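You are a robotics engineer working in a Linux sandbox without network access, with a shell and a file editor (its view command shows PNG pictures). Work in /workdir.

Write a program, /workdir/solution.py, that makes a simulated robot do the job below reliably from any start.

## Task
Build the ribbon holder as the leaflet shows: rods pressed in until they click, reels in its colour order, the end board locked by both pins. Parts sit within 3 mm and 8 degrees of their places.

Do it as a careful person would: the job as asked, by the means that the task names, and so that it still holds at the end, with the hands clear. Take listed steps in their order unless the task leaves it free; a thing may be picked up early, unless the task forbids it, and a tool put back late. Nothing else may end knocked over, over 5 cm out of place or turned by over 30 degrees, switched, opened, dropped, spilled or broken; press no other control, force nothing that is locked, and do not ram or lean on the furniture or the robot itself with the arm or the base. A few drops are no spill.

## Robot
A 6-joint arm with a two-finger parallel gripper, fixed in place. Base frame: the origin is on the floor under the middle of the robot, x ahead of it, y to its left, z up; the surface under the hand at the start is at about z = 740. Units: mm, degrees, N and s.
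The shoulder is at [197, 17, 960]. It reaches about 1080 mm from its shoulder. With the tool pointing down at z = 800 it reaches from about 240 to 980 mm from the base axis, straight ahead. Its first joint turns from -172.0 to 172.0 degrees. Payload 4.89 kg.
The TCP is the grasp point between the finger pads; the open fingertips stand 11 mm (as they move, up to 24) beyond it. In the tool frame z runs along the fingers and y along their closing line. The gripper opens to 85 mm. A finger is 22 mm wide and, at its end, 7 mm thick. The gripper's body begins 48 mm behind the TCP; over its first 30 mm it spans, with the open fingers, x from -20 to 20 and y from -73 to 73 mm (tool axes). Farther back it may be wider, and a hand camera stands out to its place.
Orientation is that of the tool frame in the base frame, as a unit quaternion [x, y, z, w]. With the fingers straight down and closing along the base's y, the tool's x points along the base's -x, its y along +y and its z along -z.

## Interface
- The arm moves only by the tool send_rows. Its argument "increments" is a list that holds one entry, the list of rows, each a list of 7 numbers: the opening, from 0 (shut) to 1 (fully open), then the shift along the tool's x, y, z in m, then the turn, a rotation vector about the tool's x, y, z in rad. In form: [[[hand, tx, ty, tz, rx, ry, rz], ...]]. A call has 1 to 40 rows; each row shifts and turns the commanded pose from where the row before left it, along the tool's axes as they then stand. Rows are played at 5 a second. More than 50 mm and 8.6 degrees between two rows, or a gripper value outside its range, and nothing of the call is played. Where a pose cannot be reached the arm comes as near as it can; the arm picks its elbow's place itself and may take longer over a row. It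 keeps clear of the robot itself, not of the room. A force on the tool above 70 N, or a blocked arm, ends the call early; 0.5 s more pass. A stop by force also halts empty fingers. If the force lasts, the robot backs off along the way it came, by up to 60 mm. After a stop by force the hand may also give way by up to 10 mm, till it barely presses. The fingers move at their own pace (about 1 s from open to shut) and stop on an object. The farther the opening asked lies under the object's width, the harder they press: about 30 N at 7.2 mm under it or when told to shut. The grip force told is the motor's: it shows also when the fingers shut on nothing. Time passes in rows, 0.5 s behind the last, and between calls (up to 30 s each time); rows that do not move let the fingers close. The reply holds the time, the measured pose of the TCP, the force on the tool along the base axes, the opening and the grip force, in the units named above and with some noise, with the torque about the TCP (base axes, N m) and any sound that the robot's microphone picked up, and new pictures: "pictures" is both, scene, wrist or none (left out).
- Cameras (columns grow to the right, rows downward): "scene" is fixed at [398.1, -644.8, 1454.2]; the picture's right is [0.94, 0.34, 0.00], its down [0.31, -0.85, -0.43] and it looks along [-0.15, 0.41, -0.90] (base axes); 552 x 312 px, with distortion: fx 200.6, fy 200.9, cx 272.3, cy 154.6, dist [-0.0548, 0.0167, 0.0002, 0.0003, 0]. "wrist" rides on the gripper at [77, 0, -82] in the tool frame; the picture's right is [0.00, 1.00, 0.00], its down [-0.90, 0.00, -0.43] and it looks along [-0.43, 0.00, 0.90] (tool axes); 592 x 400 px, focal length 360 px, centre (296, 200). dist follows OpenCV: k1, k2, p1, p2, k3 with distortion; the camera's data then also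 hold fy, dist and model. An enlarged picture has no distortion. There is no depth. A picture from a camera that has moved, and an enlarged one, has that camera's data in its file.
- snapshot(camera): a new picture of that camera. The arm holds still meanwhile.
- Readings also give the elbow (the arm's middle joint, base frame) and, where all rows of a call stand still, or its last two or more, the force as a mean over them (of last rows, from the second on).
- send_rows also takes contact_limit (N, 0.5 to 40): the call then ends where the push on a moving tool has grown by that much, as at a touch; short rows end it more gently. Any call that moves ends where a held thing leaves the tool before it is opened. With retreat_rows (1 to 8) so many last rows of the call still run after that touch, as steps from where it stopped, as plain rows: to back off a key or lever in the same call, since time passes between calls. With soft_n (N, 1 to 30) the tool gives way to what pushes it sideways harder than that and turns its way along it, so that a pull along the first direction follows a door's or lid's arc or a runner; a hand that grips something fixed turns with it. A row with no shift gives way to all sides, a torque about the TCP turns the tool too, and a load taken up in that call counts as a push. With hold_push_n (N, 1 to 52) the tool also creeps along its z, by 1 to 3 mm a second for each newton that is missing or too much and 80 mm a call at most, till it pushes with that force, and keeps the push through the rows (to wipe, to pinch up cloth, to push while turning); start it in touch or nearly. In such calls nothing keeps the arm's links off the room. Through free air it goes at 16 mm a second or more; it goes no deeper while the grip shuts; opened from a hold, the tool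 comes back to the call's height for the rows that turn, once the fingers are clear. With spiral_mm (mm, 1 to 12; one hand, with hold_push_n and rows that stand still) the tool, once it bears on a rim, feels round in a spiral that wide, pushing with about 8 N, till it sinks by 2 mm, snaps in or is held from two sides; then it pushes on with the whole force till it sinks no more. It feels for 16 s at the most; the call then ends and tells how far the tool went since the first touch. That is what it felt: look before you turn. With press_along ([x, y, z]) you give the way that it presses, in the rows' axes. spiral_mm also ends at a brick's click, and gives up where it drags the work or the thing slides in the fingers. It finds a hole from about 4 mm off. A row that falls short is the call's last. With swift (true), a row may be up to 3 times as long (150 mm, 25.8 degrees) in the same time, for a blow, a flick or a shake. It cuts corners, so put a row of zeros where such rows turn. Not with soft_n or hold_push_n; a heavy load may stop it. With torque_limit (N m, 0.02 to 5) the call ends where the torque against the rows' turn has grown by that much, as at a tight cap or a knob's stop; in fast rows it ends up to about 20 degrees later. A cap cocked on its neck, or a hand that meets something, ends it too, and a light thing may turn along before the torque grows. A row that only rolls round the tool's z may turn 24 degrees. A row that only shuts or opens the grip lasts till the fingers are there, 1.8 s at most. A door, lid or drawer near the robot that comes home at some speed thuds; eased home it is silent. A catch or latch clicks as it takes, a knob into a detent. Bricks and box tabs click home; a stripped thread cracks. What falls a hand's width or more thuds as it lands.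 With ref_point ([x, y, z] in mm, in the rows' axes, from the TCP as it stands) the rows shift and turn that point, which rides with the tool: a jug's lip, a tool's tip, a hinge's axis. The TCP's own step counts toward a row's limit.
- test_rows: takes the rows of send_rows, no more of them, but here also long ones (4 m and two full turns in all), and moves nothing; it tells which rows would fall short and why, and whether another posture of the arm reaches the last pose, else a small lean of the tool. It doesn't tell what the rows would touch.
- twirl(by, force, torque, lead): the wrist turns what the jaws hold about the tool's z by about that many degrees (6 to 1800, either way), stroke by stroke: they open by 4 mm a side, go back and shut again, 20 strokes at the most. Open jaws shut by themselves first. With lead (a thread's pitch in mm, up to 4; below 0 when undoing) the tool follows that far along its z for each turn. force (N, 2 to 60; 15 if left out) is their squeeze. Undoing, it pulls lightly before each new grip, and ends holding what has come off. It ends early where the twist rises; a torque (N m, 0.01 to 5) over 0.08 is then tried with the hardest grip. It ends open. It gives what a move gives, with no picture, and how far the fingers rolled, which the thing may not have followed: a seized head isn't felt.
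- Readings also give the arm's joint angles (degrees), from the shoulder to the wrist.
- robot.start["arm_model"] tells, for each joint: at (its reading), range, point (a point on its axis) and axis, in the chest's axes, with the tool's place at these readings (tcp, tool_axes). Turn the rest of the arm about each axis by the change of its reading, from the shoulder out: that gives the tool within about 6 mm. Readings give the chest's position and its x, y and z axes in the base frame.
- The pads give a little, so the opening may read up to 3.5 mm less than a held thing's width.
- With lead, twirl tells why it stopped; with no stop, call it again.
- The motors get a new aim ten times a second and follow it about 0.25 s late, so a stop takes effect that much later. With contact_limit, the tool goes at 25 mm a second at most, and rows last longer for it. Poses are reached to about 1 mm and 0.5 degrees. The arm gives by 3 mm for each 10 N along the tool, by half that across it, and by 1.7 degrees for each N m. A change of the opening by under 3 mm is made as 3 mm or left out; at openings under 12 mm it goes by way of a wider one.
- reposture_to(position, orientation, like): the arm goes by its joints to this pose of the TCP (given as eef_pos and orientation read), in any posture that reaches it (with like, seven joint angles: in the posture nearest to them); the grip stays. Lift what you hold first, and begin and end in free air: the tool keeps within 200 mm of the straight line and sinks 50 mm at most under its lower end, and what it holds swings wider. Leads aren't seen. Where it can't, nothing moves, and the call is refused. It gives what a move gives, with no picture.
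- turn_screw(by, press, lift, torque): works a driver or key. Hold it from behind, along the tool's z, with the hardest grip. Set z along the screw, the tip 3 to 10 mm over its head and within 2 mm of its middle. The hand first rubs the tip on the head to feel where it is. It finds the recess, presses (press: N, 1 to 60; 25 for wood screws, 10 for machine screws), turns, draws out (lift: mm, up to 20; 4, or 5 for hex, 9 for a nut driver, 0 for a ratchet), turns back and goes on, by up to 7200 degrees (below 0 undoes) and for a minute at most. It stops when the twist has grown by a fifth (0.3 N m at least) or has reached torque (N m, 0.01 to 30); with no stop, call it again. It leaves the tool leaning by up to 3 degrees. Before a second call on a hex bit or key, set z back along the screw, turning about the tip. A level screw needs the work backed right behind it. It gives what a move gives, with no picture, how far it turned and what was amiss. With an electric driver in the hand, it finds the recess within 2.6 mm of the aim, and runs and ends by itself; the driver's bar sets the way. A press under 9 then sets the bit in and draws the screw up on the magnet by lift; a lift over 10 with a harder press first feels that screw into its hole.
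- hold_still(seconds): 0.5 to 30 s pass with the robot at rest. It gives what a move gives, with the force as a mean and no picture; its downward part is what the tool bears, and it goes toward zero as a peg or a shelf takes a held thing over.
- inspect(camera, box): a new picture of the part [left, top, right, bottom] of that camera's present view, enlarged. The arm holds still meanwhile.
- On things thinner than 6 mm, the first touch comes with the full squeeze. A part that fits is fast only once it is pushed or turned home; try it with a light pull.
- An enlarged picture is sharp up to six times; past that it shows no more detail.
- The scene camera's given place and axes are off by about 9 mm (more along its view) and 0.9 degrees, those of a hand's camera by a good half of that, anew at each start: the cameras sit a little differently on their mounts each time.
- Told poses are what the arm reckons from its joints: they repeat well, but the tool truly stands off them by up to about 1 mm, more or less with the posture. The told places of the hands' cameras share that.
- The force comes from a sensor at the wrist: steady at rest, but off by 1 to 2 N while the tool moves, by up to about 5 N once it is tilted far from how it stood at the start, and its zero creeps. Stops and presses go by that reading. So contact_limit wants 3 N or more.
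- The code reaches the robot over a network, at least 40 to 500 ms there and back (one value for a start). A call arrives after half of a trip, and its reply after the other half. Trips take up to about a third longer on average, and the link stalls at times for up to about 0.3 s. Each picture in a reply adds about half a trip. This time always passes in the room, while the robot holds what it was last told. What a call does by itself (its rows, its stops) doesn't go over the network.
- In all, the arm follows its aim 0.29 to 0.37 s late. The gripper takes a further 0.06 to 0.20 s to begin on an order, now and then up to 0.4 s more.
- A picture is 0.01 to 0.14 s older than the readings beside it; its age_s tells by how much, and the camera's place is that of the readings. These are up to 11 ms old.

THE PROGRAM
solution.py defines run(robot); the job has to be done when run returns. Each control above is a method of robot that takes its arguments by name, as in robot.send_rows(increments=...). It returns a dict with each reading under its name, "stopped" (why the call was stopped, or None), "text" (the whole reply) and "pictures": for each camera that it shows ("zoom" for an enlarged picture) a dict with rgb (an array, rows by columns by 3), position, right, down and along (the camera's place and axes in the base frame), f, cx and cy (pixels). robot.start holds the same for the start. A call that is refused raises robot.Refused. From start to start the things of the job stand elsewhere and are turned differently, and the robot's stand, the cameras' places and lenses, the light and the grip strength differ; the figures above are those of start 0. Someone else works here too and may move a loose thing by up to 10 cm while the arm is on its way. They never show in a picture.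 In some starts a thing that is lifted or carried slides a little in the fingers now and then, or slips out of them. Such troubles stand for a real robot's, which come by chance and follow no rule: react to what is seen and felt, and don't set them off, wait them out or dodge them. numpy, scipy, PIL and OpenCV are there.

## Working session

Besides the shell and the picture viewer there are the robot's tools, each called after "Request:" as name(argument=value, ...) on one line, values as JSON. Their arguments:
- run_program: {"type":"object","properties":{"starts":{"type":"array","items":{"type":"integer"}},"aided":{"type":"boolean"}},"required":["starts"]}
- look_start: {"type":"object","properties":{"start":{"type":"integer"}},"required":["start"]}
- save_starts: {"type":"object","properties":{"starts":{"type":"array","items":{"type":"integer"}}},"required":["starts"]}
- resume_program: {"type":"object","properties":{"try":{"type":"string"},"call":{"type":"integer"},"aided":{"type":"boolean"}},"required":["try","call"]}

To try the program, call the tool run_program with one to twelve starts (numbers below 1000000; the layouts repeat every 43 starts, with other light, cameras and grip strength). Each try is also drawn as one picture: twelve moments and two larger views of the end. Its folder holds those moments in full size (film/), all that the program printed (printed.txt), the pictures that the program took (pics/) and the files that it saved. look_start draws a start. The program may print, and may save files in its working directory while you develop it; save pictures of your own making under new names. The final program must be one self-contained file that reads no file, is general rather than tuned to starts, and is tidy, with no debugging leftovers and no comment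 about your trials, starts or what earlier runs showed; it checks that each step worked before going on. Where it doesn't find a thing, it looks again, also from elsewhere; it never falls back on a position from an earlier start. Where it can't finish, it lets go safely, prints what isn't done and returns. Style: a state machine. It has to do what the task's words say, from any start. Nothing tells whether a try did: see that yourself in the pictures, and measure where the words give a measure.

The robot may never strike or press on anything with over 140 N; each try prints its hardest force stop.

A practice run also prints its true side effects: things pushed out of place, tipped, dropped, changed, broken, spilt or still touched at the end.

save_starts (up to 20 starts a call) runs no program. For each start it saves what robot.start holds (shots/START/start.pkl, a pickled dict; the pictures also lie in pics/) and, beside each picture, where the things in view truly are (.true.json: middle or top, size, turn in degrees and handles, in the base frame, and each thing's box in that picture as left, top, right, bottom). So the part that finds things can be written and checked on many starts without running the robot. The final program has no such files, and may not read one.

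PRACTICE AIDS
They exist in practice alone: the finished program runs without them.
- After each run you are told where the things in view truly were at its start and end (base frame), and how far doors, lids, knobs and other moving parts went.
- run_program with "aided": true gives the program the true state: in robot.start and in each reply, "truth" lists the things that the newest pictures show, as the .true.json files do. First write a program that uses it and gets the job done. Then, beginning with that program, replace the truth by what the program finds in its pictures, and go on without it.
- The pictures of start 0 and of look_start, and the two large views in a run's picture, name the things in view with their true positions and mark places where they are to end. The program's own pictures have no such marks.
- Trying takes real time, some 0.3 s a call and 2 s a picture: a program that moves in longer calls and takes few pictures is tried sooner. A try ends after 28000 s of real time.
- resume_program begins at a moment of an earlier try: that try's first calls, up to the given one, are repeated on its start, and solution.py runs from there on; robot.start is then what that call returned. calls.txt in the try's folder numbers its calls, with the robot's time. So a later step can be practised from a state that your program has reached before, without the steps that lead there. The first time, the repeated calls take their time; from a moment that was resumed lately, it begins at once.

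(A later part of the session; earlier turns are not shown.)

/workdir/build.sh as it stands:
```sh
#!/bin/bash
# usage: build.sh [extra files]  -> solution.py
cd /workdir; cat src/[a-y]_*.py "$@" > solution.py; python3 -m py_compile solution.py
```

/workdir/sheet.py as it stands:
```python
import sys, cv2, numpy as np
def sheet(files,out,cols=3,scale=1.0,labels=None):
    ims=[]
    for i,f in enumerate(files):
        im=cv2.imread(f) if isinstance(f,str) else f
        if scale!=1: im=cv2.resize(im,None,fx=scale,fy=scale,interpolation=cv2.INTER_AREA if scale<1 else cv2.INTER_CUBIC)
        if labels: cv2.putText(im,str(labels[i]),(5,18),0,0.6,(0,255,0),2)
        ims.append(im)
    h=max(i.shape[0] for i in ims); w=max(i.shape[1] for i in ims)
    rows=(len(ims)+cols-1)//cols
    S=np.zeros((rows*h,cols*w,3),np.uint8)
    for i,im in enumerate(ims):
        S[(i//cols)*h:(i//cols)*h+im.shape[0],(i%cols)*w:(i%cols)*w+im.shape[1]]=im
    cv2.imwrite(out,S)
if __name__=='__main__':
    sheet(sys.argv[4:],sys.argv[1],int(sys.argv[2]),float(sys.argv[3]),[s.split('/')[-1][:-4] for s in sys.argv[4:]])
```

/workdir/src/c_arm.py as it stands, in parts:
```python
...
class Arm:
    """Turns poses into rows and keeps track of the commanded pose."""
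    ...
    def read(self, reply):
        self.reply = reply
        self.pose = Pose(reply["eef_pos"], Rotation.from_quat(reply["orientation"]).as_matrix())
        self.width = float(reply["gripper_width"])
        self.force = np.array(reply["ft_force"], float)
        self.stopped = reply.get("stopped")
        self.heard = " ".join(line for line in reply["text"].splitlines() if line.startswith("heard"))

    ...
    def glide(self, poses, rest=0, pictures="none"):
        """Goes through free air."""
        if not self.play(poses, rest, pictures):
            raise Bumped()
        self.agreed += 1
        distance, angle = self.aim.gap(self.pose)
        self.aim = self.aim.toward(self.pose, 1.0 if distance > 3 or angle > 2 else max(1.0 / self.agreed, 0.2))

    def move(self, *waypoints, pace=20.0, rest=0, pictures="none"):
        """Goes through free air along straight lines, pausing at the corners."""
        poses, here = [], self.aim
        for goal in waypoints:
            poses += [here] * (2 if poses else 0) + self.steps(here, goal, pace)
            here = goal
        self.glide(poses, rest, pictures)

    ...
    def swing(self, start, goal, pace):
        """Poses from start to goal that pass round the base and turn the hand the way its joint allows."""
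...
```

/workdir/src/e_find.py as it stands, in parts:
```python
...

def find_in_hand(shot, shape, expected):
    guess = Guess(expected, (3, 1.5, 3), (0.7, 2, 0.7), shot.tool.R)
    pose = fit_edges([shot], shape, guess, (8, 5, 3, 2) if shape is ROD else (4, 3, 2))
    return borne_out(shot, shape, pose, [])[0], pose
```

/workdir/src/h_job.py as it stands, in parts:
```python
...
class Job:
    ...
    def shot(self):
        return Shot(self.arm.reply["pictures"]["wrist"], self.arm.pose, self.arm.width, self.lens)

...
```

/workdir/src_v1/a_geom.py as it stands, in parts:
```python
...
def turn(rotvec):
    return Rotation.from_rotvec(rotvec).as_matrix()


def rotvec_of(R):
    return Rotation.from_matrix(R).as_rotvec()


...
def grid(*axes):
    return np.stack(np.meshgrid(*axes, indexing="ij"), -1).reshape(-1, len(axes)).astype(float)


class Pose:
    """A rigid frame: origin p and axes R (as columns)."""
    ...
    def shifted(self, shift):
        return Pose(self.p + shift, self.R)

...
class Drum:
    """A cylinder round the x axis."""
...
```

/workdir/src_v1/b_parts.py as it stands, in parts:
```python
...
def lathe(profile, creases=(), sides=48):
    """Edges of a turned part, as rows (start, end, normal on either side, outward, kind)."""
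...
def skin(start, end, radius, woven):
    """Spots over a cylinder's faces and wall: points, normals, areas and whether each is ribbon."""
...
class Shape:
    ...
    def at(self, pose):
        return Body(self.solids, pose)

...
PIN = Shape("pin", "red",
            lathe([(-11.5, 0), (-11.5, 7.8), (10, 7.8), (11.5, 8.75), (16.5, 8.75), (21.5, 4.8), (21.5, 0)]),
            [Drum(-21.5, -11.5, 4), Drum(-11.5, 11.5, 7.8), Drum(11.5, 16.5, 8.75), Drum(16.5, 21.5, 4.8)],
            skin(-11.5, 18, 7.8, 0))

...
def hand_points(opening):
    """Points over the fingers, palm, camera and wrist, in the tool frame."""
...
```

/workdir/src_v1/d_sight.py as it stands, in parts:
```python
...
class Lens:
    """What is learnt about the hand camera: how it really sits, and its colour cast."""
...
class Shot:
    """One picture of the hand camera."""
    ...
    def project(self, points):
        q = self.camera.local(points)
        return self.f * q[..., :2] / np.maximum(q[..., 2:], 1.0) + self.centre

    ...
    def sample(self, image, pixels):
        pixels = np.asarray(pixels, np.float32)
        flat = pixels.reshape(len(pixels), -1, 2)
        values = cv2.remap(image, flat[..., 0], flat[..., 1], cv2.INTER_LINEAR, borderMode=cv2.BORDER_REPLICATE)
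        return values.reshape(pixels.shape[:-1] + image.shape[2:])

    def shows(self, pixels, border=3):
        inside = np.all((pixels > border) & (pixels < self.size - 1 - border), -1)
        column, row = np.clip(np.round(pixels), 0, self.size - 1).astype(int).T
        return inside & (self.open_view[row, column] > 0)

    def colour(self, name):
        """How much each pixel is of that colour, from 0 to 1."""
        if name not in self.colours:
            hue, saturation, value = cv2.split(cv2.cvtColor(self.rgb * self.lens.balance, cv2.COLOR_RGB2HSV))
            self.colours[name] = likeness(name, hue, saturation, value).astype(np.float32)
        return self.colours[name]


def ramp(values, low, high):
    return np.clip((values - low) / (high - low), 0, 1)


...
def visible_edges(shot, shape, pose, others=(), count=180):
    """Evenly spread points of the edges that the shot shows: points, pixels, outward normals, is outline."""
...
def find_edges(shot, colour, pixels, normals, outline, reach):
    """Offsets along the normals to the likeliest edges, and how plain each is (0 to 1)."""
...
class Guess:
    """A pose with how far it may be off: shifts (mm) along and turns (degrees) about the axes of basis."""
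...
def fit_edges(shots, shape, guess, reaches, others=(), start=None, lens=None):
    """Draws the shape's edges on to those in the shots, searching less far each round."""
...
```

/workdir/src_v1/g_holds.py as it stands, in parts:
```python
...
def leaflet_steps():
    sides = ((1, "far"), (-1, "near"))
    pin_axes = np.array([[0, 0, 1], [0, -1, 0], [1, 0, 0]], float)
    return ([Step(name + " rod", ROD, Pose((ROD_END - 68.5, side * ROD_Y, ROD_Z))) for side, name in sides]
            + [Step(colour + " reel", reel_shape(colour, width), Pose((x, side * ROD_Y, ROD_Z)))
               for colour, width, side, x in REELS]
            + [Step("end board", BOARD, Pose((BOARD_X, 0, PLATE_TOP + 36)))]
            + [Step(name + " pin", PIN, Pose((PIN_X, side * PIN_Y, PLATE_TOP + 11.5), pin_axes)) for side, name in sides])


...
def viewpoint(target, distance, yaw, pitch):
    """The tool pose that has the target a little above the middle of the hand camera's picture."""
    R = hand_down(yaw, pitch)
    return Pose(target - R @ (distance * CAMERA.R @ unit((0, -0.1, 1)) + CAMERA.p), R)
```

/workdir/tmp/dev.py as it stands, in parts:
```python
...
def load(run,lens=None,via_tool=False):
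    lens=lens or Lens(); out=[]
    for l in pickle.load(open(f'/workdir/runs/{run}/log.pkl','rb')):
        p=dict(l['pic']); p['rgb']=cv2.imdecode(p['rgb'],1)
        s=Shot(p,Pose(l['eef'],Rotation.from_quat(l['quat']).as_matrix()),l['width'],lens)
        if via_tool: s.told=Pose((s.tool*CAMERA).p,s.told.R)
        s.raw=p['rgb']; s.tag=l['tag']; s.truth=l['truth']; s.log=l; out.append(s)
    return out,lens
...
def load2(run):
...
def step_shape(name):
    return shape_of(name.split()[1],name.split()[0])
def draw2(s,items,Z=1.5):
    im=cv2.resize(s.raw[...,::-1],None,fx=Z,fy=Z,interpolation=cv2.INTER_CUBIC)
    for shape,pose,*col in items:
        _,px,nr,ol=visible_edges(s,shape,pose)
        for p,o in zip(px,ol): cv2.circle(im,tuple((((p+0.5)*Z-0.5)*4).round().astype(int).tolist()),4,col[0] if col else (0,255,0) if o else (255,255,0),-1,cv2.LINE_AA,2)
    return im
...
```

View /workdir/runs/016_start7/film.png

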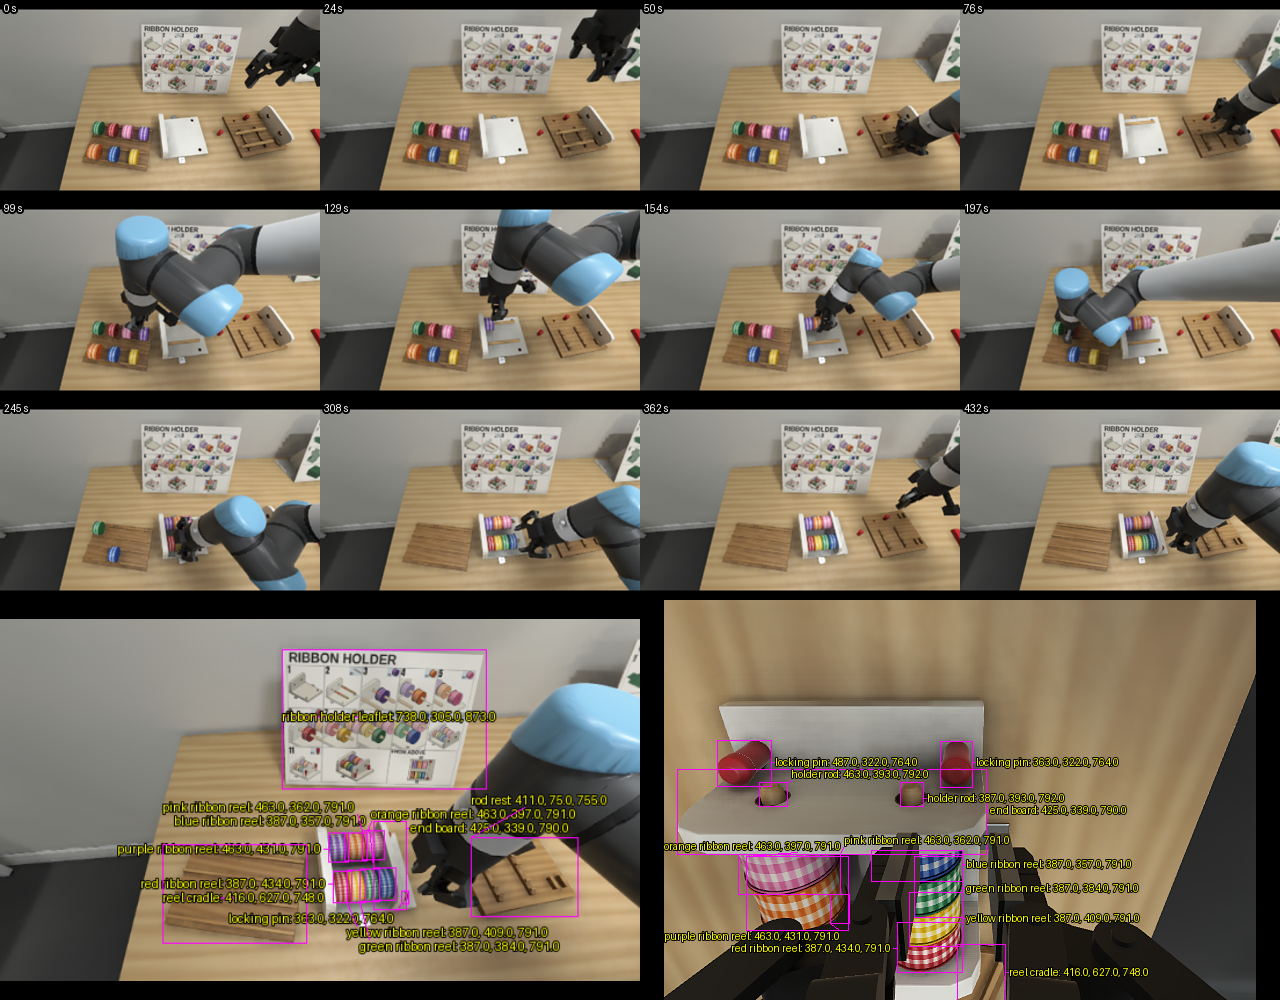

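```bash
cd /workdir; sed -n '/locate end board/,$p' runs/016_start7/trace.txt | cut -c1-200; echo ======; sed -n '/locate near rod/,$p' runs/016_start2/trace.txt | cut -c1-200; echo =====;  grep -E "rows|measure" runs/016_start4/trace.txt | grep -v "off None" | cut -c1-170
```

```text
[309s c190] locate end board
     confirm True board [445.9  -9.2  49.6] moved [1.4 0.2] axis [-57.2  -3.5   0.2] true-est [0.5 0.  1.4] tilt 0
[312s c192] approach end board
     confirm True board [445.8  -9.1  49.3] moved [0.4 0.5] axis [-57.2  -3.6  -0.1] true-est [ 0.7 -0.1  1.7] tilt 0
[319s c194] take end board
     rows 10 lim 5 tcp [446.4 -10.   90.8] off None F [0.2 0.3 0.5] w 30.0  []
[326s c198] carry end board
     measure 0.66 shift [ 0.2 -0.1 -0.1] turn [-0.5  0.2  0.1] holder [ 0.2 -0.1 -0.1] w 12.0 true-est [0.3 0.2 2.1] tilt 1
[343s c204] fit_board end board
     rows 10 lim 4 tcp [136.2  -0.3  90.1] off [24.4 -0.  -1.2] F [ 0.7 -0.   0.3] w 12.0 stopped in row 9: the force on the tool changed by as much as was asked; the commanded pose now lies on the ro
     rows 10 lim 10 tcp [111.1  -0.3  91.1] off [-0.5 -0.1 -0.2] F [ 1.6  0.5 -3. ] w 12.0  []
[352s c209] let_go end board
[356s c212] check end board
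     confirm True board [110.1   0.2  50. ] moved [0.6 0.4] axis [-57.3  -0.2   0.4] true-est [ 0.3 -0.4  0.4] tilt 0
[359s c214] next_step end board
[359s c214] locate far pin
     confirm True pin [358.8  42.9  27.9] moved [0.3 4.2] axis [-0.5  0.1 57.3] true-est [-0.4  0.1 -1.4] tilt 0
[362s c216] approach far pin
     confirm True pin [358.7  43.   27.7] moved [ 0.3 11.2] axis [-0.  -0.8 57.3] true-est [-0.2  0.  -1.2] tilt 0
[367s c218] take far pin
     rows 10 lim 5 tcp [368.9  40.4  49. ] off None F [2.  0.7 0.9] w 33.6  []
[374s c222] carry far pin
     measure 0.53 shift [-1.6 -0.5  3. ] turn [-0.6  1.5 -0.2] holder [ 0.4 -0.1 -0.3] w 17.6 true-est [-0.7 -0.   2.1] tilt 0
[381s c227] fit_pin far pin
     rows 6 lim 8 tcp [137.2  62.4  54.6] off [0.2 0.  4.6] F [ 0.5 -0.   1.2] w 17.6  []
     rows 7 lim 26 tcp [137.5  62.5  48.5] off [ 0.4  0.2 -1.4] F [ 2.6 -3.1 15.2] w 17.6  []
[385s c229] let_go far pin
[389s c232] check far pin
     confirm True pin [125.9  62.3  23.7] moved [2.4 2.2] axis [ 0.6 -0.4 57.3] true-est [ 1.5 -0.3  1.1] tilt 0
[396s c234] next_step far pin
[396s c234] locate near pin
     confirm True pin [222.2  -9.3  23. ] moved [1.1 2.6] axis [ 0.7 -0.7 57.3] true-est [ 0.2  0.4 -1.8] tilt 0
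[399s c236] approach near pin
     confirm True pin [222.2  -9.4  23. ] moved [0.1 2.5] axis [ 0.5 -0.8 57.3] true-est [ 0.2  0.4 -1.8] tilt 0
[403s c238] take near pin
     rows 10 lim 5 tcp [233.2  -8.8  44.1] off None F [1.4 0.9 0.8] w 34.0  []
[410s c242] carry near pin
     measure 0.61 shift [-1.5 -0.7  2.4] turn [0.1 1.2 0. ] holder [ 0.7 -0.1 -0. ] w 17.6 true-est [-0.5  0.   1.4] tilt 1
[417s c247] fit_pin near pin
     rows 6 lim 8 tcp [137.3 -62.   53.9] off [ 0.3 -0.4  4.3] F [1.3 0.6 0.8] w 17.6  []
     rows 7 lim 26 tcp [137.6 -62.   47.1] off [ 0.5 -0.4 -2.5] F [ 3.1 -2.1 14.2] w 17.6  []
[421s c249] let_go near pin
[425s c252] check near pin
     confirm True pin [125.9 -61.7  23. ] moved [2.2 1.4] axis [ 0.3 -0.8 57.3] true-est [ 1.5 -0.3  0.9] tilt 0
[432s c254] next_step near pin
[432s c254] finish 
cpu 19.659386856
======
[72s c43] locate near rod
     confirm True rod [334.2 -34.   32.2] moved [4.7 0.4] axis [57.1 -4.5  0.1] true-est [-1.1  0.7  0.3] tilt 90
[75s c45] approach near rod
     confirm True rod [339.5 -34.4  32.2] moved [5.4 0.1] axis [57.1 -4.4  0. ] true-est [-6.4  1.1  0.4] tilt 90
     confirm True rod [338.7 -34.3  32.3] moved [0.8 0.1] axis [57.1 -4.5  0.1] true-est [-5.6  1.1  0.3] tilt 90
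[80s c48] take near rod
     rows 10 lim 5 tcp [333.7 -33.6  48.3] off None F [-0.5 -0.4  0.5] w 34.4  []
[87s c52] carry near rod
     measure 0.77 shift [ 0.1  0.6 -2.8] turn [-0.  -3.5  0.8] holder [ 0.8 -0.   0.5] w 11.5 true-est [-6.1  0.2 -2.3] tilt 90
[95s c57] fit_rod near rod
     rows 5 lim 11 tcp [ 67.4 -37.3  65.5] off [17.   0.2  0.2] F [-0.2 -0.5  0.8] w 11.5 stopped in row 3: the force on the tool changed by as much as was asked; the commanded pose now lies on the ro
[96s c58] back_off near rod
     rows 2 lim 15 tcp [ 67.6 -37.2  65.7] off [17.1  0.4  0.3] F [ 0.1 -0.6  0.2] w 11.5  []
[97s c59] carry near rod
     measure 0.77 shift [ 0.1 -0.1 -0.8] turn [ 0.  -1.5 -0. ] holder [0.6 0.1 0.4] w 11.5 true-est [-4.1  0.1 -3.1] tilt 87
[102s c62] fit_rod near rod
     rows 5 lim 11 tcp [ 66.6 -37.5  64.3] off [16.7 -0.1  0. ] F [1.4 0.  0.3] w 11.5 stopped in row 4: the force on the tool changed by as much as was asked; the commanded pose now lies on the ro []
[103s c63] back_off near rod
     rows 2 lim 15 tcp [ 66.6 -37.4  64.8] off [16.7  0.   0.5] F [ 0.5 -0.4  0.6] w 11.5  []
[104s c64] carry near rod
     measure 0.77 shift [ 0.1 -0.  -0.7] turn [-0.   0.   0.1] holder [0.5 0.  0.7] w 11.5 true-est [-4.3  0.5 -4.4] tilt 85
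[108s c67] fit_rod near rod
     rows 5 lim 11 tcp [ 66.6 -37.4  64.1] off [16.9  0.1  0.2] F [0.7 0.1 0.5] w 11.5 stopped in row 4: the force on the tool changed by as much as was asked; the commanded pose now lies on the ro []
[110s c68] back_off near rod
     rows 2 lim 15 tcp [ 66.6 -37.4  64.1] off [16.9  0.1  0.2] F [-0.  -0.3  0.7] w 11.5  []
[111s c69] finish near rod
cpu 13.611302109
=====
     measure 0.78 shift [1.3 0.1 0.1] turn [ 0.  0. -0.] holder [-0.5 -0.2 -0.3] w 11.5 true-est [-6.5  0.1  1.2] tilt 90
     rows 5 lim 11 tcp [57.1 38.3 68.1] off [8.5 0.4 0.4] F [ 7.6 -0.5  1.3] w 11.5  []
     rows 6 lim 26 tcp [51.9 37.9 67.6] off [ 3.7 -0.2  0. ] F [28.5 -2.5  3.6] w 11.5  ['heard: snap']
     measure 0.79 shift [0.4 0.2 0.5] turn [ 0.  -1.1  0. ] holder [-0.5 -0.2  0.9] w 11.5 true-est [-6.5  0.2 -0.2] tilt 90
     rows 5 lim 11 tcp [ 56.8 -38.4  69.2] off [ 7.6 -0.3 -0. ] F [2.5 0.3 0.1] w 11.5 stopped in row 5: the force on the tool changed by as much as was asked; the comman
     rows 6 lim 26 tcp [ 52.9 -38.   68.3] off [ 4.1 -0.  -0.8] F [-4.9 -0.7 -1.3] w 11.5 stopped in row 6: the force on the tool changed by as much as was asked; the com
     measure 0.31 shift [ 1.2  0.2 -1.8] turn [-0.1  0.8 -0.2] holder [-1.  -0.4 -0.3] w 53.2 true-est [-2.6  0.3  0.3] tilt 90
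     rows 27 lim 8 tcp [22.7 39.2 58.4] off [2.5 0.3 0.3] F [-0.1 -2.3  0.9] w 53.2 stopped in row 27: the force on the tool changed by as much as was asked; the commande
     measure 0.77 shift [-0.5  0.4 -0.2] turn [-0.1  0.8 -0.4] holder [-0.9 -0.5 -0.2] w 53.5 true-est [0.4 0.5 0.5] tilt 90
     rows 20 lim 8 tcp [57.  39.5 59. ] off [-0.1  0.3  0. ] F [-0.4 -1.9  1. ] w 53.5  []
     measure 0.79 shift [-0.2 -0.   0.8] turn [-0.   1.2 -0.1] holder [-0.9 -0.4 -0.5] w 53.5 true-est [0.5 0.2 0.4] tilt 90
     rows 13 lim 8 tcp [91.4 39.8 60.4] off [-0.5  0.8  0.7] F [-0.9 -1.1 -0.5] w 53.5  []
     measure 0.78 shift [-0.4  0.2  0.9] turn [ 0.   1.4 -0.2] holder [-1.3 -0.1  0.5] w 53.5 true-est [0.9 0.5 0.2] tilt 90
     rows 27 lim 8 tcp [ 16.7 -38.9  61.6] off [-0.3  0.3  0.4] F [ 0.5 -1.3 -0.5] w 53.5  []
     measure 0.85 shift [-0.7  0.5  1.2] turn [-0.1  0.3 -0.3] holder [-0.8 -0.5  0.3] w 53.5 true-est [0.7 0.2 0.8] tilt 90
     rows 22 lim 8 tcp [ 42.7 -39.1  60.2] off [-0.9  0.5 -1.1] F [-0.5 -1.5 -0.4] w 53.5  []
     measure 0.67 shift [-1.5  0.3 -0.1] turn [ 0.1 -1.9  0. ] holder [-1.   0.2  0.3] w 53.2 true-est [0.1 0.4 0.5] tilt 90
     rows 17 lim 8 tcp [ 71.2 -38.9  59.5] off [ 0.5 -0.1 -0.1] F [-0.3 -2.5 -1.9] w 53.2  []
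     measure 0.76 shift [-0.7  0.2  0.7] turn [-0.1  1.3  0.1] holder [-1.2 -0.1  0.5] w 53.5 true-est [0.9 0.4 0.2] tilt 89
     rows 11 lim 8 tcp [ 96.5 -39.1  59.7] off [ 0.1  0.2 -0.7] F [-0.9 -1.9 -0.8] w 53.5  []
     measure 0.66 shift [ 0.1 -0.1 -1. ] turn [0.6 0.3 0.2] holder [-0.1 -0.2 -0.2] w 11.9 true-est [ 0.4 -0.3 -2. ] tilt 0
     rows 10 lim 4 tcp [135.2  -0.3  93.3] off [24.8 -0.2  3. ] F [-0.2 -0.7 -0.1] w 11.9 stopped in row 6: the force on the tool changed by as much as was asked; the com
     rows 10 lim 10 tcp [125.9   0.5  92.5] off [16.1  0.5  2.3] F [-0.5 -1.1  0.4] w 11.9 stopped in row 6: the force on the tool changed by as much as was asked; the co
     rows 3 lim 15 tcp [135.2   1.2  95.2] off [25.5  1.3  5. ] F [-0.6  0.  -1. ] w 11.9  []
     measure 0.77 shift [-0.   0.3  1.8] turn [-0.6  0.7 -0.3] holder [ 0.1 -0.3  0.4] w 11.9 true-est [-0.1  0.8  0.8] tilt 2
     rows 9 lim 4 tcp [135.6   0.8  92.6] off [24.6  0.7 -0.1] F [-0.  -0.5 -0.2] w 11.9 stopped in row 7: the force on the tool changed by as much as was asked; the comm
     rows 10 lim 10 tcp [110.2   0.6  92.8] off [-0.6  0.3  0.1] F [ 1.6 -1.1 -0.9] w 11.9  []
     measure 0.52 shift [-1.2  0.1  2.3] turn [1.  2.1 0.3] holder [-0.4 -0.4 -0.1] w 17.5 true-est [-1.6  0.7  2.5] tilt 1
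     rows 6 lim 8 tcp [136.   61.2  55.4] off [0.1 0.3 5.9] F [ 0.4 -2.2  2.4] w 17.5  []
     rows 8 lim 26 tcp [136.8  61.2  46.9] off [ 0.6  0.3 -2.5] F [ 0.1 -3.9 12.5] w 17.5  []
     measure 0.59 shift [-1.6  0.   2.2] turn [0.9 2.2 0.2] holder [-0.5 -0.1 -0.1] w 17.5 true-est [-1.   0.4  2.5] tilt 1
     rows 6 lim 8 tcp [135.4 -62.4  55.2] off [0.1 0.2 5.6] F [-0.1 -1.3 -0.4] w 17.5  []
     rows 8 lim 26 tcp [136.  -62.6  46.7] off [ 0.5  0.  -2.9] F [ 0.8 -3.5  9.9] w 17.5  []
```

```bash
cd /workdir; cat > tmp/m1.py <<'E'
exec(open('/workdir/tmp/dev.py').read())
ims=[];lab=[]
for run,keys in (('016_start2',('near rod',)),('016_start4',('purple','board','far pin')),('016_start7',('board','near pin'))):
    sh=[s for s in load2(run) if s.tag=='carry']
    for k in keys:
        s=[s for s in sh if k in s.step][0]
        ims.append(draw2(s,[(step_shape(s.step),s.tool*s.held)],Z=1.3))
        print(run,k,[t for t in s.truth if k.split()[-1] in t['name']][:1])
cv2.imwrite('/workdir/tmp/o.png',np.vstack([np.hstack(ims[i:i+2]) for i in (0,2,4)]))
E
python3 tmp/m1.py
```

```text
016_start2 near rod [{'name': 'holder rod', 'centre': [593.0, -563.0, 792.0], 'size': [12.0, 12.0, 137.0], 'yaw': 85.0, 'tilt': 90, 'foot_top_z': [786.0, 798.0]}]
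016_start4 purple [{'name': 'purple ribbon reel', 'centre': [464.0, 346.0, 793.0], 'size': [54.0, 54.0, 34.0], 'yaw': -178.0, 'tilt': 90, 'foot_top_z': [762.0, 824.0]}]
016_start4 board [{'name': 'end board', 'centre': [425.0, 359.0, 803.0], 'size': [12.0, 156.0, 72.0], 'yaw': -90.0, 'tilt': 0, 'foot_top_z': [767.0, 839.0]}]
016_start4 far pin [{'name': 'locking pin', 'centre': [488.0, 361.0, 785.0], 'size': [18.0, 18.0, 43.0], 'yaw': 80.0, 'tilt': 1, 'foot_top_z': [764.0, 807.0]}]
016_start7 board [{'name': 'end board', 'centre': [426.0, 310.0, 806.0], 'size': [12.0, 156.0, 72.0], 'yaw': -91.0, 'tilt': 1, 'foot_top_z': [769.0, 843.0]}]
016_start7 near pin [{'name': 'locking pin', 'centre': [363.0, 310.0, 785.0], 'size': [18.0, 18.0, 43.0], 'yaw': -12.0, 'tilt': 1, 'foot_top_z': [763.0, 807.0]}]
```

View /workdir/tmp/o.png

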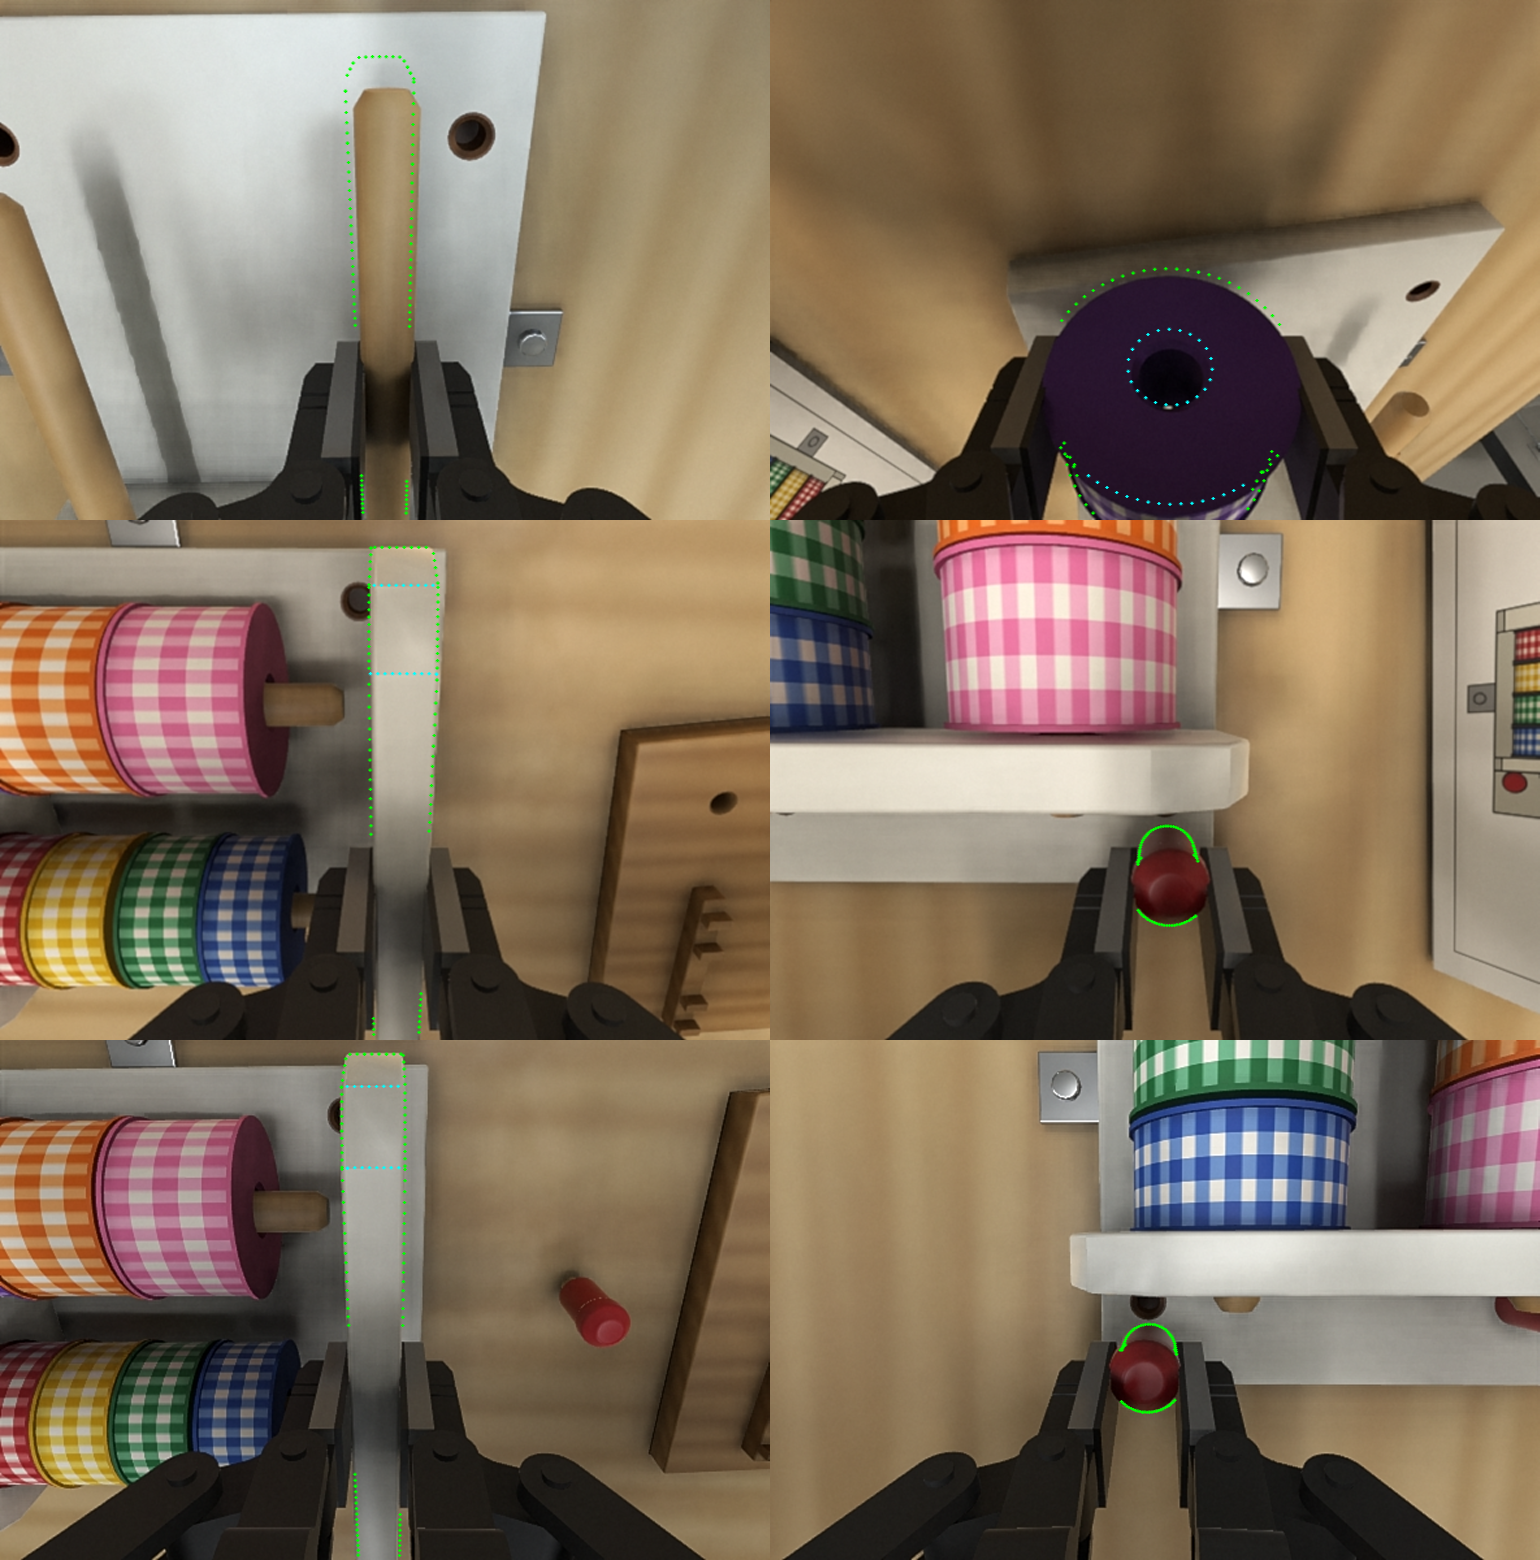

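```bash
cd /workdir; sed -n '225,231p' runs/016_start7/calls.txt | cut -c1-200; cat > solution.py <<'E'
import numpy as np
from scipy.spatial.transform import Rotation
def run(robot):
    r=robot.start
    R=Rotation.from_quat(r['orientation']).as_matrix()
    def step(dz,op=0.0,n=3,pic='none'):
        d=R.T@np.array([0,0,dz])/1000
        r=robot.send_rows(increments=[[[op,*d,0,0,0]]+[[op,0,0,0,0,0,0]]*n],pictures=pic)
        print(round(r['eef_pos'][2],1),np.round(r['ft_force'],1),r['gripper_width'],[l for l in r['text'].splitlines() if l.startswith('heard')], [t['foot_top_z'] for t in r.get('truth') or [] if 'pin' in t['name']] if pic!='none' else '')
        return r
    step(-5)
    for k in range(12): step(-1.5,pic='wrist' if k%3==2 else 'none')
    for k in range(8): step(1.5,pic='wrist' if k%2 else 'none')
E
```

```text
225 378.8 s send_rows
226 380.0 s send_rows
227 381.1 s send_rows
228 383.1 s send_rows
229 385.2 s send_rows
230 386.2 s send_rows
231 387.5 s send_rows
```

Request:
resume_program(try="016_start7", call=227, aided=true)

```text
start 7: the program ran to its end; ended at 414 s after 21 calls; force stops 0; side effects: rh pin2 is still touched; picture: runs/017_start7/film.png
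truly, at the start (base frame, mm): locking pin middle [416.0, 227.0, 761.0], turned -9.0 degrees; locking pin middle [468.0, 91.0, 766.0], turned -86.0 degrees; end board middle [416.0, 3.0, 791.0], turned -86.0 degrees; red ribbon reel middle [465.0, 646.0, 776.0], turned 160.0 degrees; yellow ribbon reel middle [357.0, 566.0, 776.0], turned 160.0 degrees; green ribbon reel middle [478.0, 705.0, 776.0], turned 160.0 degrees; blue ribbon reel middle [373.0, 636.0, 776.0], turned 160.0 degrees; purple ribbon reel middle [439.0, 527.0, 776.0], turned 160.0 degrees; orange ribbon reel middle [388.0, 707.0, 776.0], turned 160.0 degrees; pink ribbon reel middle [452.0, 589.0, 776.0], turned 160.0 degrees; holder rod middle [356.0, 98.0, 771.0], turned 92.0 degrees; holder rod middle [408.0, 102.0, 771.0], turned 92.0 degrees; rod rest middle [411.0, 75.0, 755.0], turned -86.0 degrees; ribbon holder leaflet middle [738.0, 305.0, 873.0], turned -97.0 degrees
truly, at the end (base frame, mm): locking pin middle [416.0, 227.0, 761.0], turned -9.0 degrees; locking pin middle [487.0, 322.0, 770.0], turned -74.0 degrees; end board middle [425.0, 339.0, 790.0], turned -90.0 degrees; red ribbon reel middle [387.0, 434.0, 791.0], turned 0.0 degrees; yellow ribbon reel middle [387.0, 409.0, 791.0], turned 0.0 degrees; green ribbon reel middle [387.0, 384.0, 791.0], turned 1.0 degrees; blue ribbon reel middle [387.0, 357.0, 791.0], turned 110.0 degrees; purple ribbon reel middle [463.0, 431.0, 791.0], turned 179.0 degrees; orange ribbon reel middle [463.0, 397.0, 791.0], turned 164.0 degrees; pink ribbon reel middle [463.0, 362.0, 791.0], turned 180.0 degrees; ribbon holder leaflet middle [738.0, 305.0, 873.0], turned -97.0 degrees; rod rest middle [411.0, 75.0, 755.0], turned -86.0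 degrees; reel cradle middle [416.0, 627.0, 748.0], turned -103.0 degrees
798.3 [ 0.7 -1.3  0.9] 17.6 [] 
797.3 [ 1.2 -1.4  0.9] 17.6 [] 
795.2 [ 0.7 -0.9  0.8] 17.6 [] 
794.3 [ 1.1 -1.2  0.6] 17.6 [] [[740.0, 783.0], [749.0, 793.0], [759.0, 823.0]]
792.1 [ 0.6 -1.5  0.3] 17.6 [] 
791.2 [ 0.7 -1.2  0.4] 17.6 [] 
789.3 [ 0.4 -1.2  0.4] 17.6 [] [[740.0, 783.0], [744.0, 788.0], [759.0, 823.0]]
788.2 [ 0.3 -1.   0.7] 17.6 [] 
787.8 [-0.5 -1.5  4.7] 17.6 [] 
787.8 [-1.1 -1.9  8.1] 17.6 [] [[740.0, 783.0], [743.0, 786.0], [759.0, 823.0]]
787.7 [-1.8 -2.3 10.7] 17.6 [] 
787.7 [-2.2 -2.5 13.3] 17.6 [] 
787.1 [-2.9 -3.  17.1] 17.6 [] [[740.0, 783.0], [743.0, 786.0], [759.0, 823.0]]
787.1 [-2.  -2.1 13.6] 17.6 [] 
787.1 [-1.  -1.5  8.5] 17.6 [] [[740.0, 783.0], [743.0, 786.0], [759.0, 823.0]]
787.2 [-0.4 -1.5  6.1] 17.6 [] 
787.2 [ 0.1 -1.2  3.3] 17.6 [] [[740.0, 783.0], [743.0, 786.0], [759.0, 823.0]]
788.0 [ 0.7 -1.5  0.4] 17.6 [] 
789.3 [ 1.  -1.8  0.7] 17.6 [] [[740.0, 783.0], [745.0, 788.0], [759.0, 823.0]]
791.2 [ 0.9 -1.5  0.4] 17.6 [] 
792.1 [ 1.  -1.3  0.4] 17.6 [] [[740.0, 783.0], [748.0, 791.0], [759.0, 823.0]]
```

```bash
cd /workdir; python3 - <<'E'
p='src/b_parts.py'; s=open(p).read()
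s=s.replace("lathe([(-11.5, 0), (-11.5, 7.8), (10, 7.8)","lathe([(-10.5, 0), (-10.5, 7.8), (10, 7.8)")
s=s.replace("[Drum(-21.5, -11.5, 4), Drum(-11.5, 11.5, 7.8)","[Drum(-21.5, -10.5, 4), Drum(-10.5, 11.5, 7.8)")
s=s.replace("skin(-11.5, 18, 7.8, 0)","skin(-10.5, 18, 7.8, 0)")
open(p,'w').write(s)
p='src/g_holds.py'; s=open(p).read()
s=s.replace("PLATE_TOP + 11.5","PLATE_TOP + 10.5")
open(p,'w').write(s)
p='src/e_find.py'; s=open(p).read()
s=s[:s.index("def find_in_hand")]+'''def edge_contrast(shot, shape, pose, shifts):
    """For each shift of the shape: how much the picture changes across its edges, from 0 to 1."""
    points, _, normals, outline = visible_edges(shot, shape, pose, count=120)
    if len(points) < 8:
        return np.zeros(len(shifts))
    pixels = shot.project(pose.at(points) + shifts[:, None])
    sides = pixels - 2 * normals, pixels + 2 * normals
    inner, outer = (shot.sample(shot.rgb, side) for side in sides)
    contrast = ramp(np.linalg.norm(inner - outer, axis=2) / np.sqrt((inner + outer).mean(2) / 256 + 0.1), 4, 30)
    drop = np.subtract(*(shot.sample(shot.colour(shape.colour), side) for side in sides))
    contrast *= np.where(outline, 0.4 + 0.6 * np.clip(drop, 0, 1), 0.7)
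    return np.where(shot.shows(pixels.reshape(-1, 2)).reshape(contrast.shape), contrast, 0.3).mean(1)


def agreement(shot, shape, pose):
    """How closely the shape's edges lie on those of the picture, from 0 to 1."""
    _, pixels, normals, outline = visible_edges(shot, shape, pose)
    if len(pixels) < 12:
        return 0.0
    offsets, plain = find_edges(shot, shape.colour, pixels, normals, outline, 2.5)
    return float(np.average(plain * np.exp(-0.5 * (offsets / 0.8) ** 2), weights=np.where(outline, 1, 0.5)))


def search_in_hand(shot, shape, expected, along, deep, pitch):
    """The best fit of a part in the fingers, as (agreement, pose), given how far it may lie off the expected pose."""
    axes = shot.tool.R
    shifts = grid(np.arange(-3, 3.01, 0.8 / along) * along, (-0.6, 0.6), np.arange(-int(3 * deep), int(3 * deep) + 1))
    peaks = []
    for angle in 2.0 * np.arange(-int(1.5 * pitch), int(1.5 * pitch) + 1):
        pose = Pose(expected.p, turn(axes[:, 1] * np.radians(angle)) @ expected.R)
        unlikely = (shifts[:, 0] / along) ** 2 + (shifts[:, 2] / deep) ** 2 + (angle / pitch) ** 2
        scores = edge_contrast(shot, shape, pose, shifts @ axes.T) - 0.005 * unlikely
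        peaks.append((scores.max(), pose.shifted(axes @ shifts[scores.argmax()])))
    guess = Guess(expected, (along, 1.5, deep), (0.7, pitch, 0.7), axes)
    fits = [fit_edges([shot], shape, guess, (4, 3, 2), start=pose) for _, pose in sorted(peaks, key=lambda peak: -peak[0])[:4]]
    return max(((agreement(shot, shape, pose), pose) for pose in fits), key=lambda fit: fit[0])
'''
open(p,'w').write(s)
E
cat > tmp/m2.py <<'E'
exec(open('/workdir/tmp/dev.py').read())
def truth_of(s,shape,p):
    ts=[t for t in s.truth if shape.kind in t['name'] and 'rest' not in t['name'] and 'cradle' not in t['name']]
    return min(ts,key=lambda t:np.linalg.norm(t['centre']-p))
for run in sys.argv[1:]:
    for s in load2(run):
        if s.tag!='carry': continue
        shape=step_shape(s.step); e=s.tool*s.held; t=truth_of(s,shape,e.p); A=s.tool.R
        out=f"{run[-7:]} {s.step:12s} true {(t['centre']-e.p)@A} t{t['tilt']}"
        for pr in ((4,0.6,0.5),(4,4,8)):
            t0=time.time(); a,p=search_in_hand(s,shape,e,*pr)
            out+=f" | {a:.2f} {(p.p-e.p)@A} {np.degrees(rotvec_of(p.R@e.R.T))@A} {time.time()-t0:.1f}s"
        print(out)
E
python3 tmp/m2.py 015_start7 016_start2 016_start4 016_start7
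```

```text
_start7 far rod      true [-1.5 -0.4  0.3] t90 | 0.90 [-2.1 -0.5  0.3] [ 0.1 -0.  -0.3] 0.0s | 0.90 [-2.1 -0.5  0.4] [ 0.1 -0.1 -0.3] 0.5s
_start7 near rod     true [-2.1  0.2  0.9] t89 | 0.92 [-3.  -0.4  0.6] [ 0.1 -0.1 -0.2] 0.0s | 0.92 [-3.  -0.4  0.7] [ 0.1 -0.2 -0.2] 0.5s
_start7 purple reel  true [-0.2 -0.1 -0. ] t90 | 0.69 [-0.7 -0.4 -0.3] [ 0.1  0.6 -0. ] 0.0s | 0.71 [-0.8 -0.4 -0.3] [ 0.2  0.9 -0.1] 0.5s
_start7 orange reel  true [ 0.1 -0.5  0.5] t90 | 0.65 [-0.6 -0.5  0.2] [-0.1  0.9 -0.1] 0.0s | 0.70 [-0.6 -0.4  0.2] [0.1 1.4 0.1] 0.6s
_start7 pink reel    true [ 1.3  0.4 -0.8] t90 | 0.67 [ 0.2 -0.5 -0.8] [-0.1  0.5 -0.5] 0.0s | 0.68 [ 0.2 -0.5 -0.8] [-0.2  0.5 -0.5] 0.5s
_start7 red reel     true [0.8 0.3 0.5] t90 | 0.78 [-0.3 -0.5  0.7] [-0.  0. -0.] 0.0s | 0.79 [-0.3 -0.5  0.8] [-0.   0.1 -0. ] 0.6s
_start7 yellow reel  true [-0.3  0.1  0.3] t90 | 0.71 [-0.8 -0.5  0. ] [-0.   0.9  0.1] 0.0s | 0.72 [-0.9 -0.5  0.1] [0.  1.3 0.2] 0.6s
_start7 green reel   true [0.2 0.  0.5] t90 | 0.65 [-0.5 -0.4  0.2] [-0.1  0.3 -0.1] 0.0s | 0.63 [-0.6 -0.4  0.3] [-0.   0.4 -0.2] 0.6s
_start2 far rod      true [-8.8  0.3  0.1] t91 | 0.90 [-8.   0.9  0.5] [-0.1 -0.   0.3] 0.0s | 0.90 [-8.   0.9  1.1] [-0.   0.6  0.3] 0.4s
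_start2 near rod     true [-6.   0.5 -0.5] t90 | 0.86 [-5.2  1.  -0. ] [-0.   0.2  0.2] 0.0s | 0.88 [-5.2  1.1  0.9] [-0.1  1.4  0.2] 0.4s
_start2 near rod     true [-4.1 -0.2  2.1] t87 | 0.84 [-3.9  0.   0. ] [-0.   0.1 -0.2] 0.0s | 0.91 [-4.1  0.2  2.7] [-0.   3.5 -0.4] 0.4s
_start2 near rod     true [-4.5 -0.5  3.3] t85 | 0.81 [-3.8  0.  -0.5] [0.  0.4 0. ] 0.0s | 0.90 [-4.1  0.3  3.1] [-0.1  5.3 -0.4] 0.4s
_start4 far rod      true [-5.2 -0.1 -1.1] t90 | 0.94 [-6.   0.1 -0.1] [-0. -0. -0.] 0.0s | 0.94 [-6.   0.1 -0.1] [-0. -0. -0.] 0.4s
_start4 near rod     true [-6.1 -0.1  0.7] t90 | 0.93 [-6.2  0.1  0.4] [-0.1 -0.6  0. ] 0.0s | 0.94 [-6.2  0.1  0.3] [-0.  -1.2  0. ] 0.5s
_start4 purple reel  true [-1.3 -0.  -1.1] t90 | 0.62 [-2.1  0.2 -0.3] [-0.2  0.9 -0.4] 0.0s | 0.60 [-2.2  0.2 -0.2] [-0.3  1.1 -0.2] 0.4s
_start4 orange reel  true [-0.3  0.1 -0.9] t90 | 0.64 [-0.5  0.4 -0.2] [-0.   0.7 -0.4] 0.0s | 0.64 [-0.5  0.4 -0.2] [-0.1  0.8 -0.5] 0.5s
_start4 pink reel    true [ 0.2 -0.2  0.3] t90 | 0.62 [-0.1 -0.1  0.8] [-0.2  1.  -0.1] 0.0s | 0.62 [-0.2 -0.   0.9] [-0.   1.2 -0.1] 0.5s
_start4 red reel     true [ 0.4 -0.4  0.5] t90 | 0.65 [-0.3  0.3  0.8] [0.1 0.8 0.1] 0.0s | 0.68 [-0.3  0.2  1. ] [ 0.2  0.5 -0.1] 0.5s
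_start4 yellow reel  true [-0.2  0.2  0.3] t90 | 0.73 [-0.6  0.5  1.1] [ 0.   0.2 -0.3] 0.0s | 0.75 [-0.7  0.5  1.2] [ 0.1  0.3 -0.3] 0.5s
_start4 green reel   true [-1.5 -0.2 -0.6] t90 | 0.61 [-1.5  0.3 -0.7] [-0.3  0.8  0.1] 0.0s | 0.61 [-1.5  0.3 -0.7] [0.  1.1 0.4] 0.5s
_start4 blue reel    true [ 0.1 -0.3  0.2] t89 | 0.63 [-0.6  0.2  0.6] [ 0.1  1.  -0.1] 0.0s | 0.66 [-0.7  0.2  0.7] [-0.2  1.3  0.1] 0.5s
_start4 end board    true [-0.2  0.3  1. ] t0 | 0.56 [ 0.1  0.7 -0.3] [-0.6  0.3  0.3] 0.0s | 0.56 [ 5.8  0.4 -1.5] [-0.3 -0.2  0.3] 0.6s
_start4 end board    true [0.8 0.3 0.9] t2 | 0.62 [0.  0.1 0.9] [-0.3  0.6 -0.3] 0.0s | 0.65 [-0.   0.3  1.8] [-0.5  0.7 -0.3] 0.6s
_start4 far pin      true [1.  0.8 0.4] t1 | 0.41 [ 0.5 -0.7  1.1] [-1.2 -0.9 -0.4] 0.0s | 0.75 [-5.2  0.3  1.1] [ -0.1 -14.4  -0. ] 0.4s
_start4 near pin     true [0.2 0.5 0.1] t1 | 0.47 [ 0.5 -0.1 -0.4] [0.8 0.6 0.2] 0.0s | 0.81 [-5.5  0.1  0.8] [  0.3 -14.7   0.2] 0.5s
_start7 far rod      true [-2.3 -0.3 -0.2] t90 | 0.89 [-2.8 -0.6  0.2] [0.1 0.  0.2] 0.0s | 0.89 [-2.8 -0.6  0.4] [0.1 0.1 0.1] 0.5s
_start7 near rod     true [-2.4  0.3 -1.6] t89 | 0.90 [-3.1 -0.4 -1.1] [-0.   0.2  0.1] 0.0s | 0.91 [-3.1 -0.4 -1.4] [0.  0.1 0.1] 0.4s
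_start7 purple reel  true [ 0.1 -0.3 -0.8] t90 | 0.69 [-1.1 -0.7 -0.3] [0.1 0.6 0.3] 0.0s | 0.71 [-1.1 -0.7 -0.4] [0.2 0.8 0.2] 0.4s
_start7 orange reel  true [ 0.  -0.4 -1.1] t90 | 0.67 [-0.7 -0.7 -0.7] [0.3 0.6 0.4] 0.0s | 0.70 [-0.7 -0.8 -0.8] [0.2 1.2 0.1] 0.5s
_start7 pink reel    true [0.5 0.3 0.1] t90 | 0.68 [-0.6 -0.5  0.6] [ 0.   0.8 -0.2] 0.0s | 0.69 [-0.7 -0.5  0.8] [-0.1  1.  -0.1] 0.6s
_start7 red reel     true [ 0.5 -0.4  0.5] t90 | 0.78 [ 0.  -0.5  0.6] [0.  0.2 0.4] 0.0s | 0.77 [ 0.  -0.5  0.6] [0.  0.2 0.4] 0.5s
_start7 yellow reel  true [ 0.2 -0.1  0.8] t90 | 0.73 [-0.4 -0.6  1.4] [0.1 0.6 0.3] 0.0s | 0.74 [-0.6 -0.7  1.6] [0.2 0.8 0.2] 0.5s
_start7 green reel   true [-0.9  0.1 -0.1] t89 | 0.69 [-1.2 -0.5  0. ] [0.  1.2 0.3] 0.0s | 0.72 [-1.2 -0.5  0. ] [0.1 1.8 0.3] 0.6s
_start7 blue reel    true [ 0.6 -0.4 -0.5] t90 | 0.67 [-0.7 -0.4 -0.4] [-0.2  0.9 -0. ] 0.0s | 0.71 [-0.8 -0.4 -0.4] [-0.1  1.3  0.1] 0.5s
_start7 end board    true [ 0.5  0.2 -2.2] t1 | 0.53 [ 0.2 -0.1  0. ] [-0.5  0.1  0.1] 0.0s | 0.53 [ 0.2 -0.1  0. ] [-0.5  0.2  0.1] 0.6s
_start7 far pin      true [-0.3 -0.5  1.2] t0 | 0.43 [ 0.2 -0.4  0.4] [-0.5  0.1 -0.2] 0.0s | 0.82 [-3.9 -0.6  1.6] [-0.  -9.9  0. ] 0.4s
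_start7 near pin     true [-0.6 -0.7  1.3] t1 | 0.49 [-0.  -0.7  0.4] [0.2 0.3 0. ] 0.0s | 0.56 [-1.4 -0.6  2.5] [-0.3  1.7 -0.1] 0.4s
```

```bash
cd /workdir; cat > tmp/x1.py <<'E'

def run(robot):
    import pickle
    start=dict(robot.start)
    start.update(pickle.loads(bytes.fromhex(MODEL)))
    robot.start.update({k:start[k] for k in ('arm_model','chest position','chest axes')})
    arm=Arm(robot); lens=Lens()
    T=np.array([416.0,227,761]); out=[]
    goal=viewpoint(T,170,0,38)
    arm.move(Pose((*arm.pose.p[:2],950),arm.pose.R))
    arm.glide(arm.swing(arm.aim,Pose((*goal.p[:2],950),goal.R),30),1)
    print(goal.p, goal.at(hand_points(25))[:,2].min())
    arm.move(goal,rest=2,pictures='wrist')
    s=Shot(arm.reply['pictures']['wrist'],arm.pose,arm.width,lens)
    c=s.project(T).round().astype(int)
    r=robot.inspect(camera='wrist',box=[int(c[0]-74),int(c[1]-50),int(c[0]+74),int(c[1]+50)])
    pickle.dump((r['pictures']['zoom'],arm.reply['pictures']['wrist'],arm.pose.p,arm.pose.R),open('z.pkl','wb'))
E
python3 - <<'E'
import pickle,glob
f=glob.glob('/workdir/shots/7/start.pkl')
s=pickle.load(open(f[0],'rb'))
open('/workdir/tmp/x0.py','w').write("\nMODEL=%r\n"%pickle.dumps({k:s[k] for k in ('arm_model','chest position','chest axes')}).hex())
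E
./build.sh tmp/x0.py tmp/x1.py
```

```text
(no output)
```

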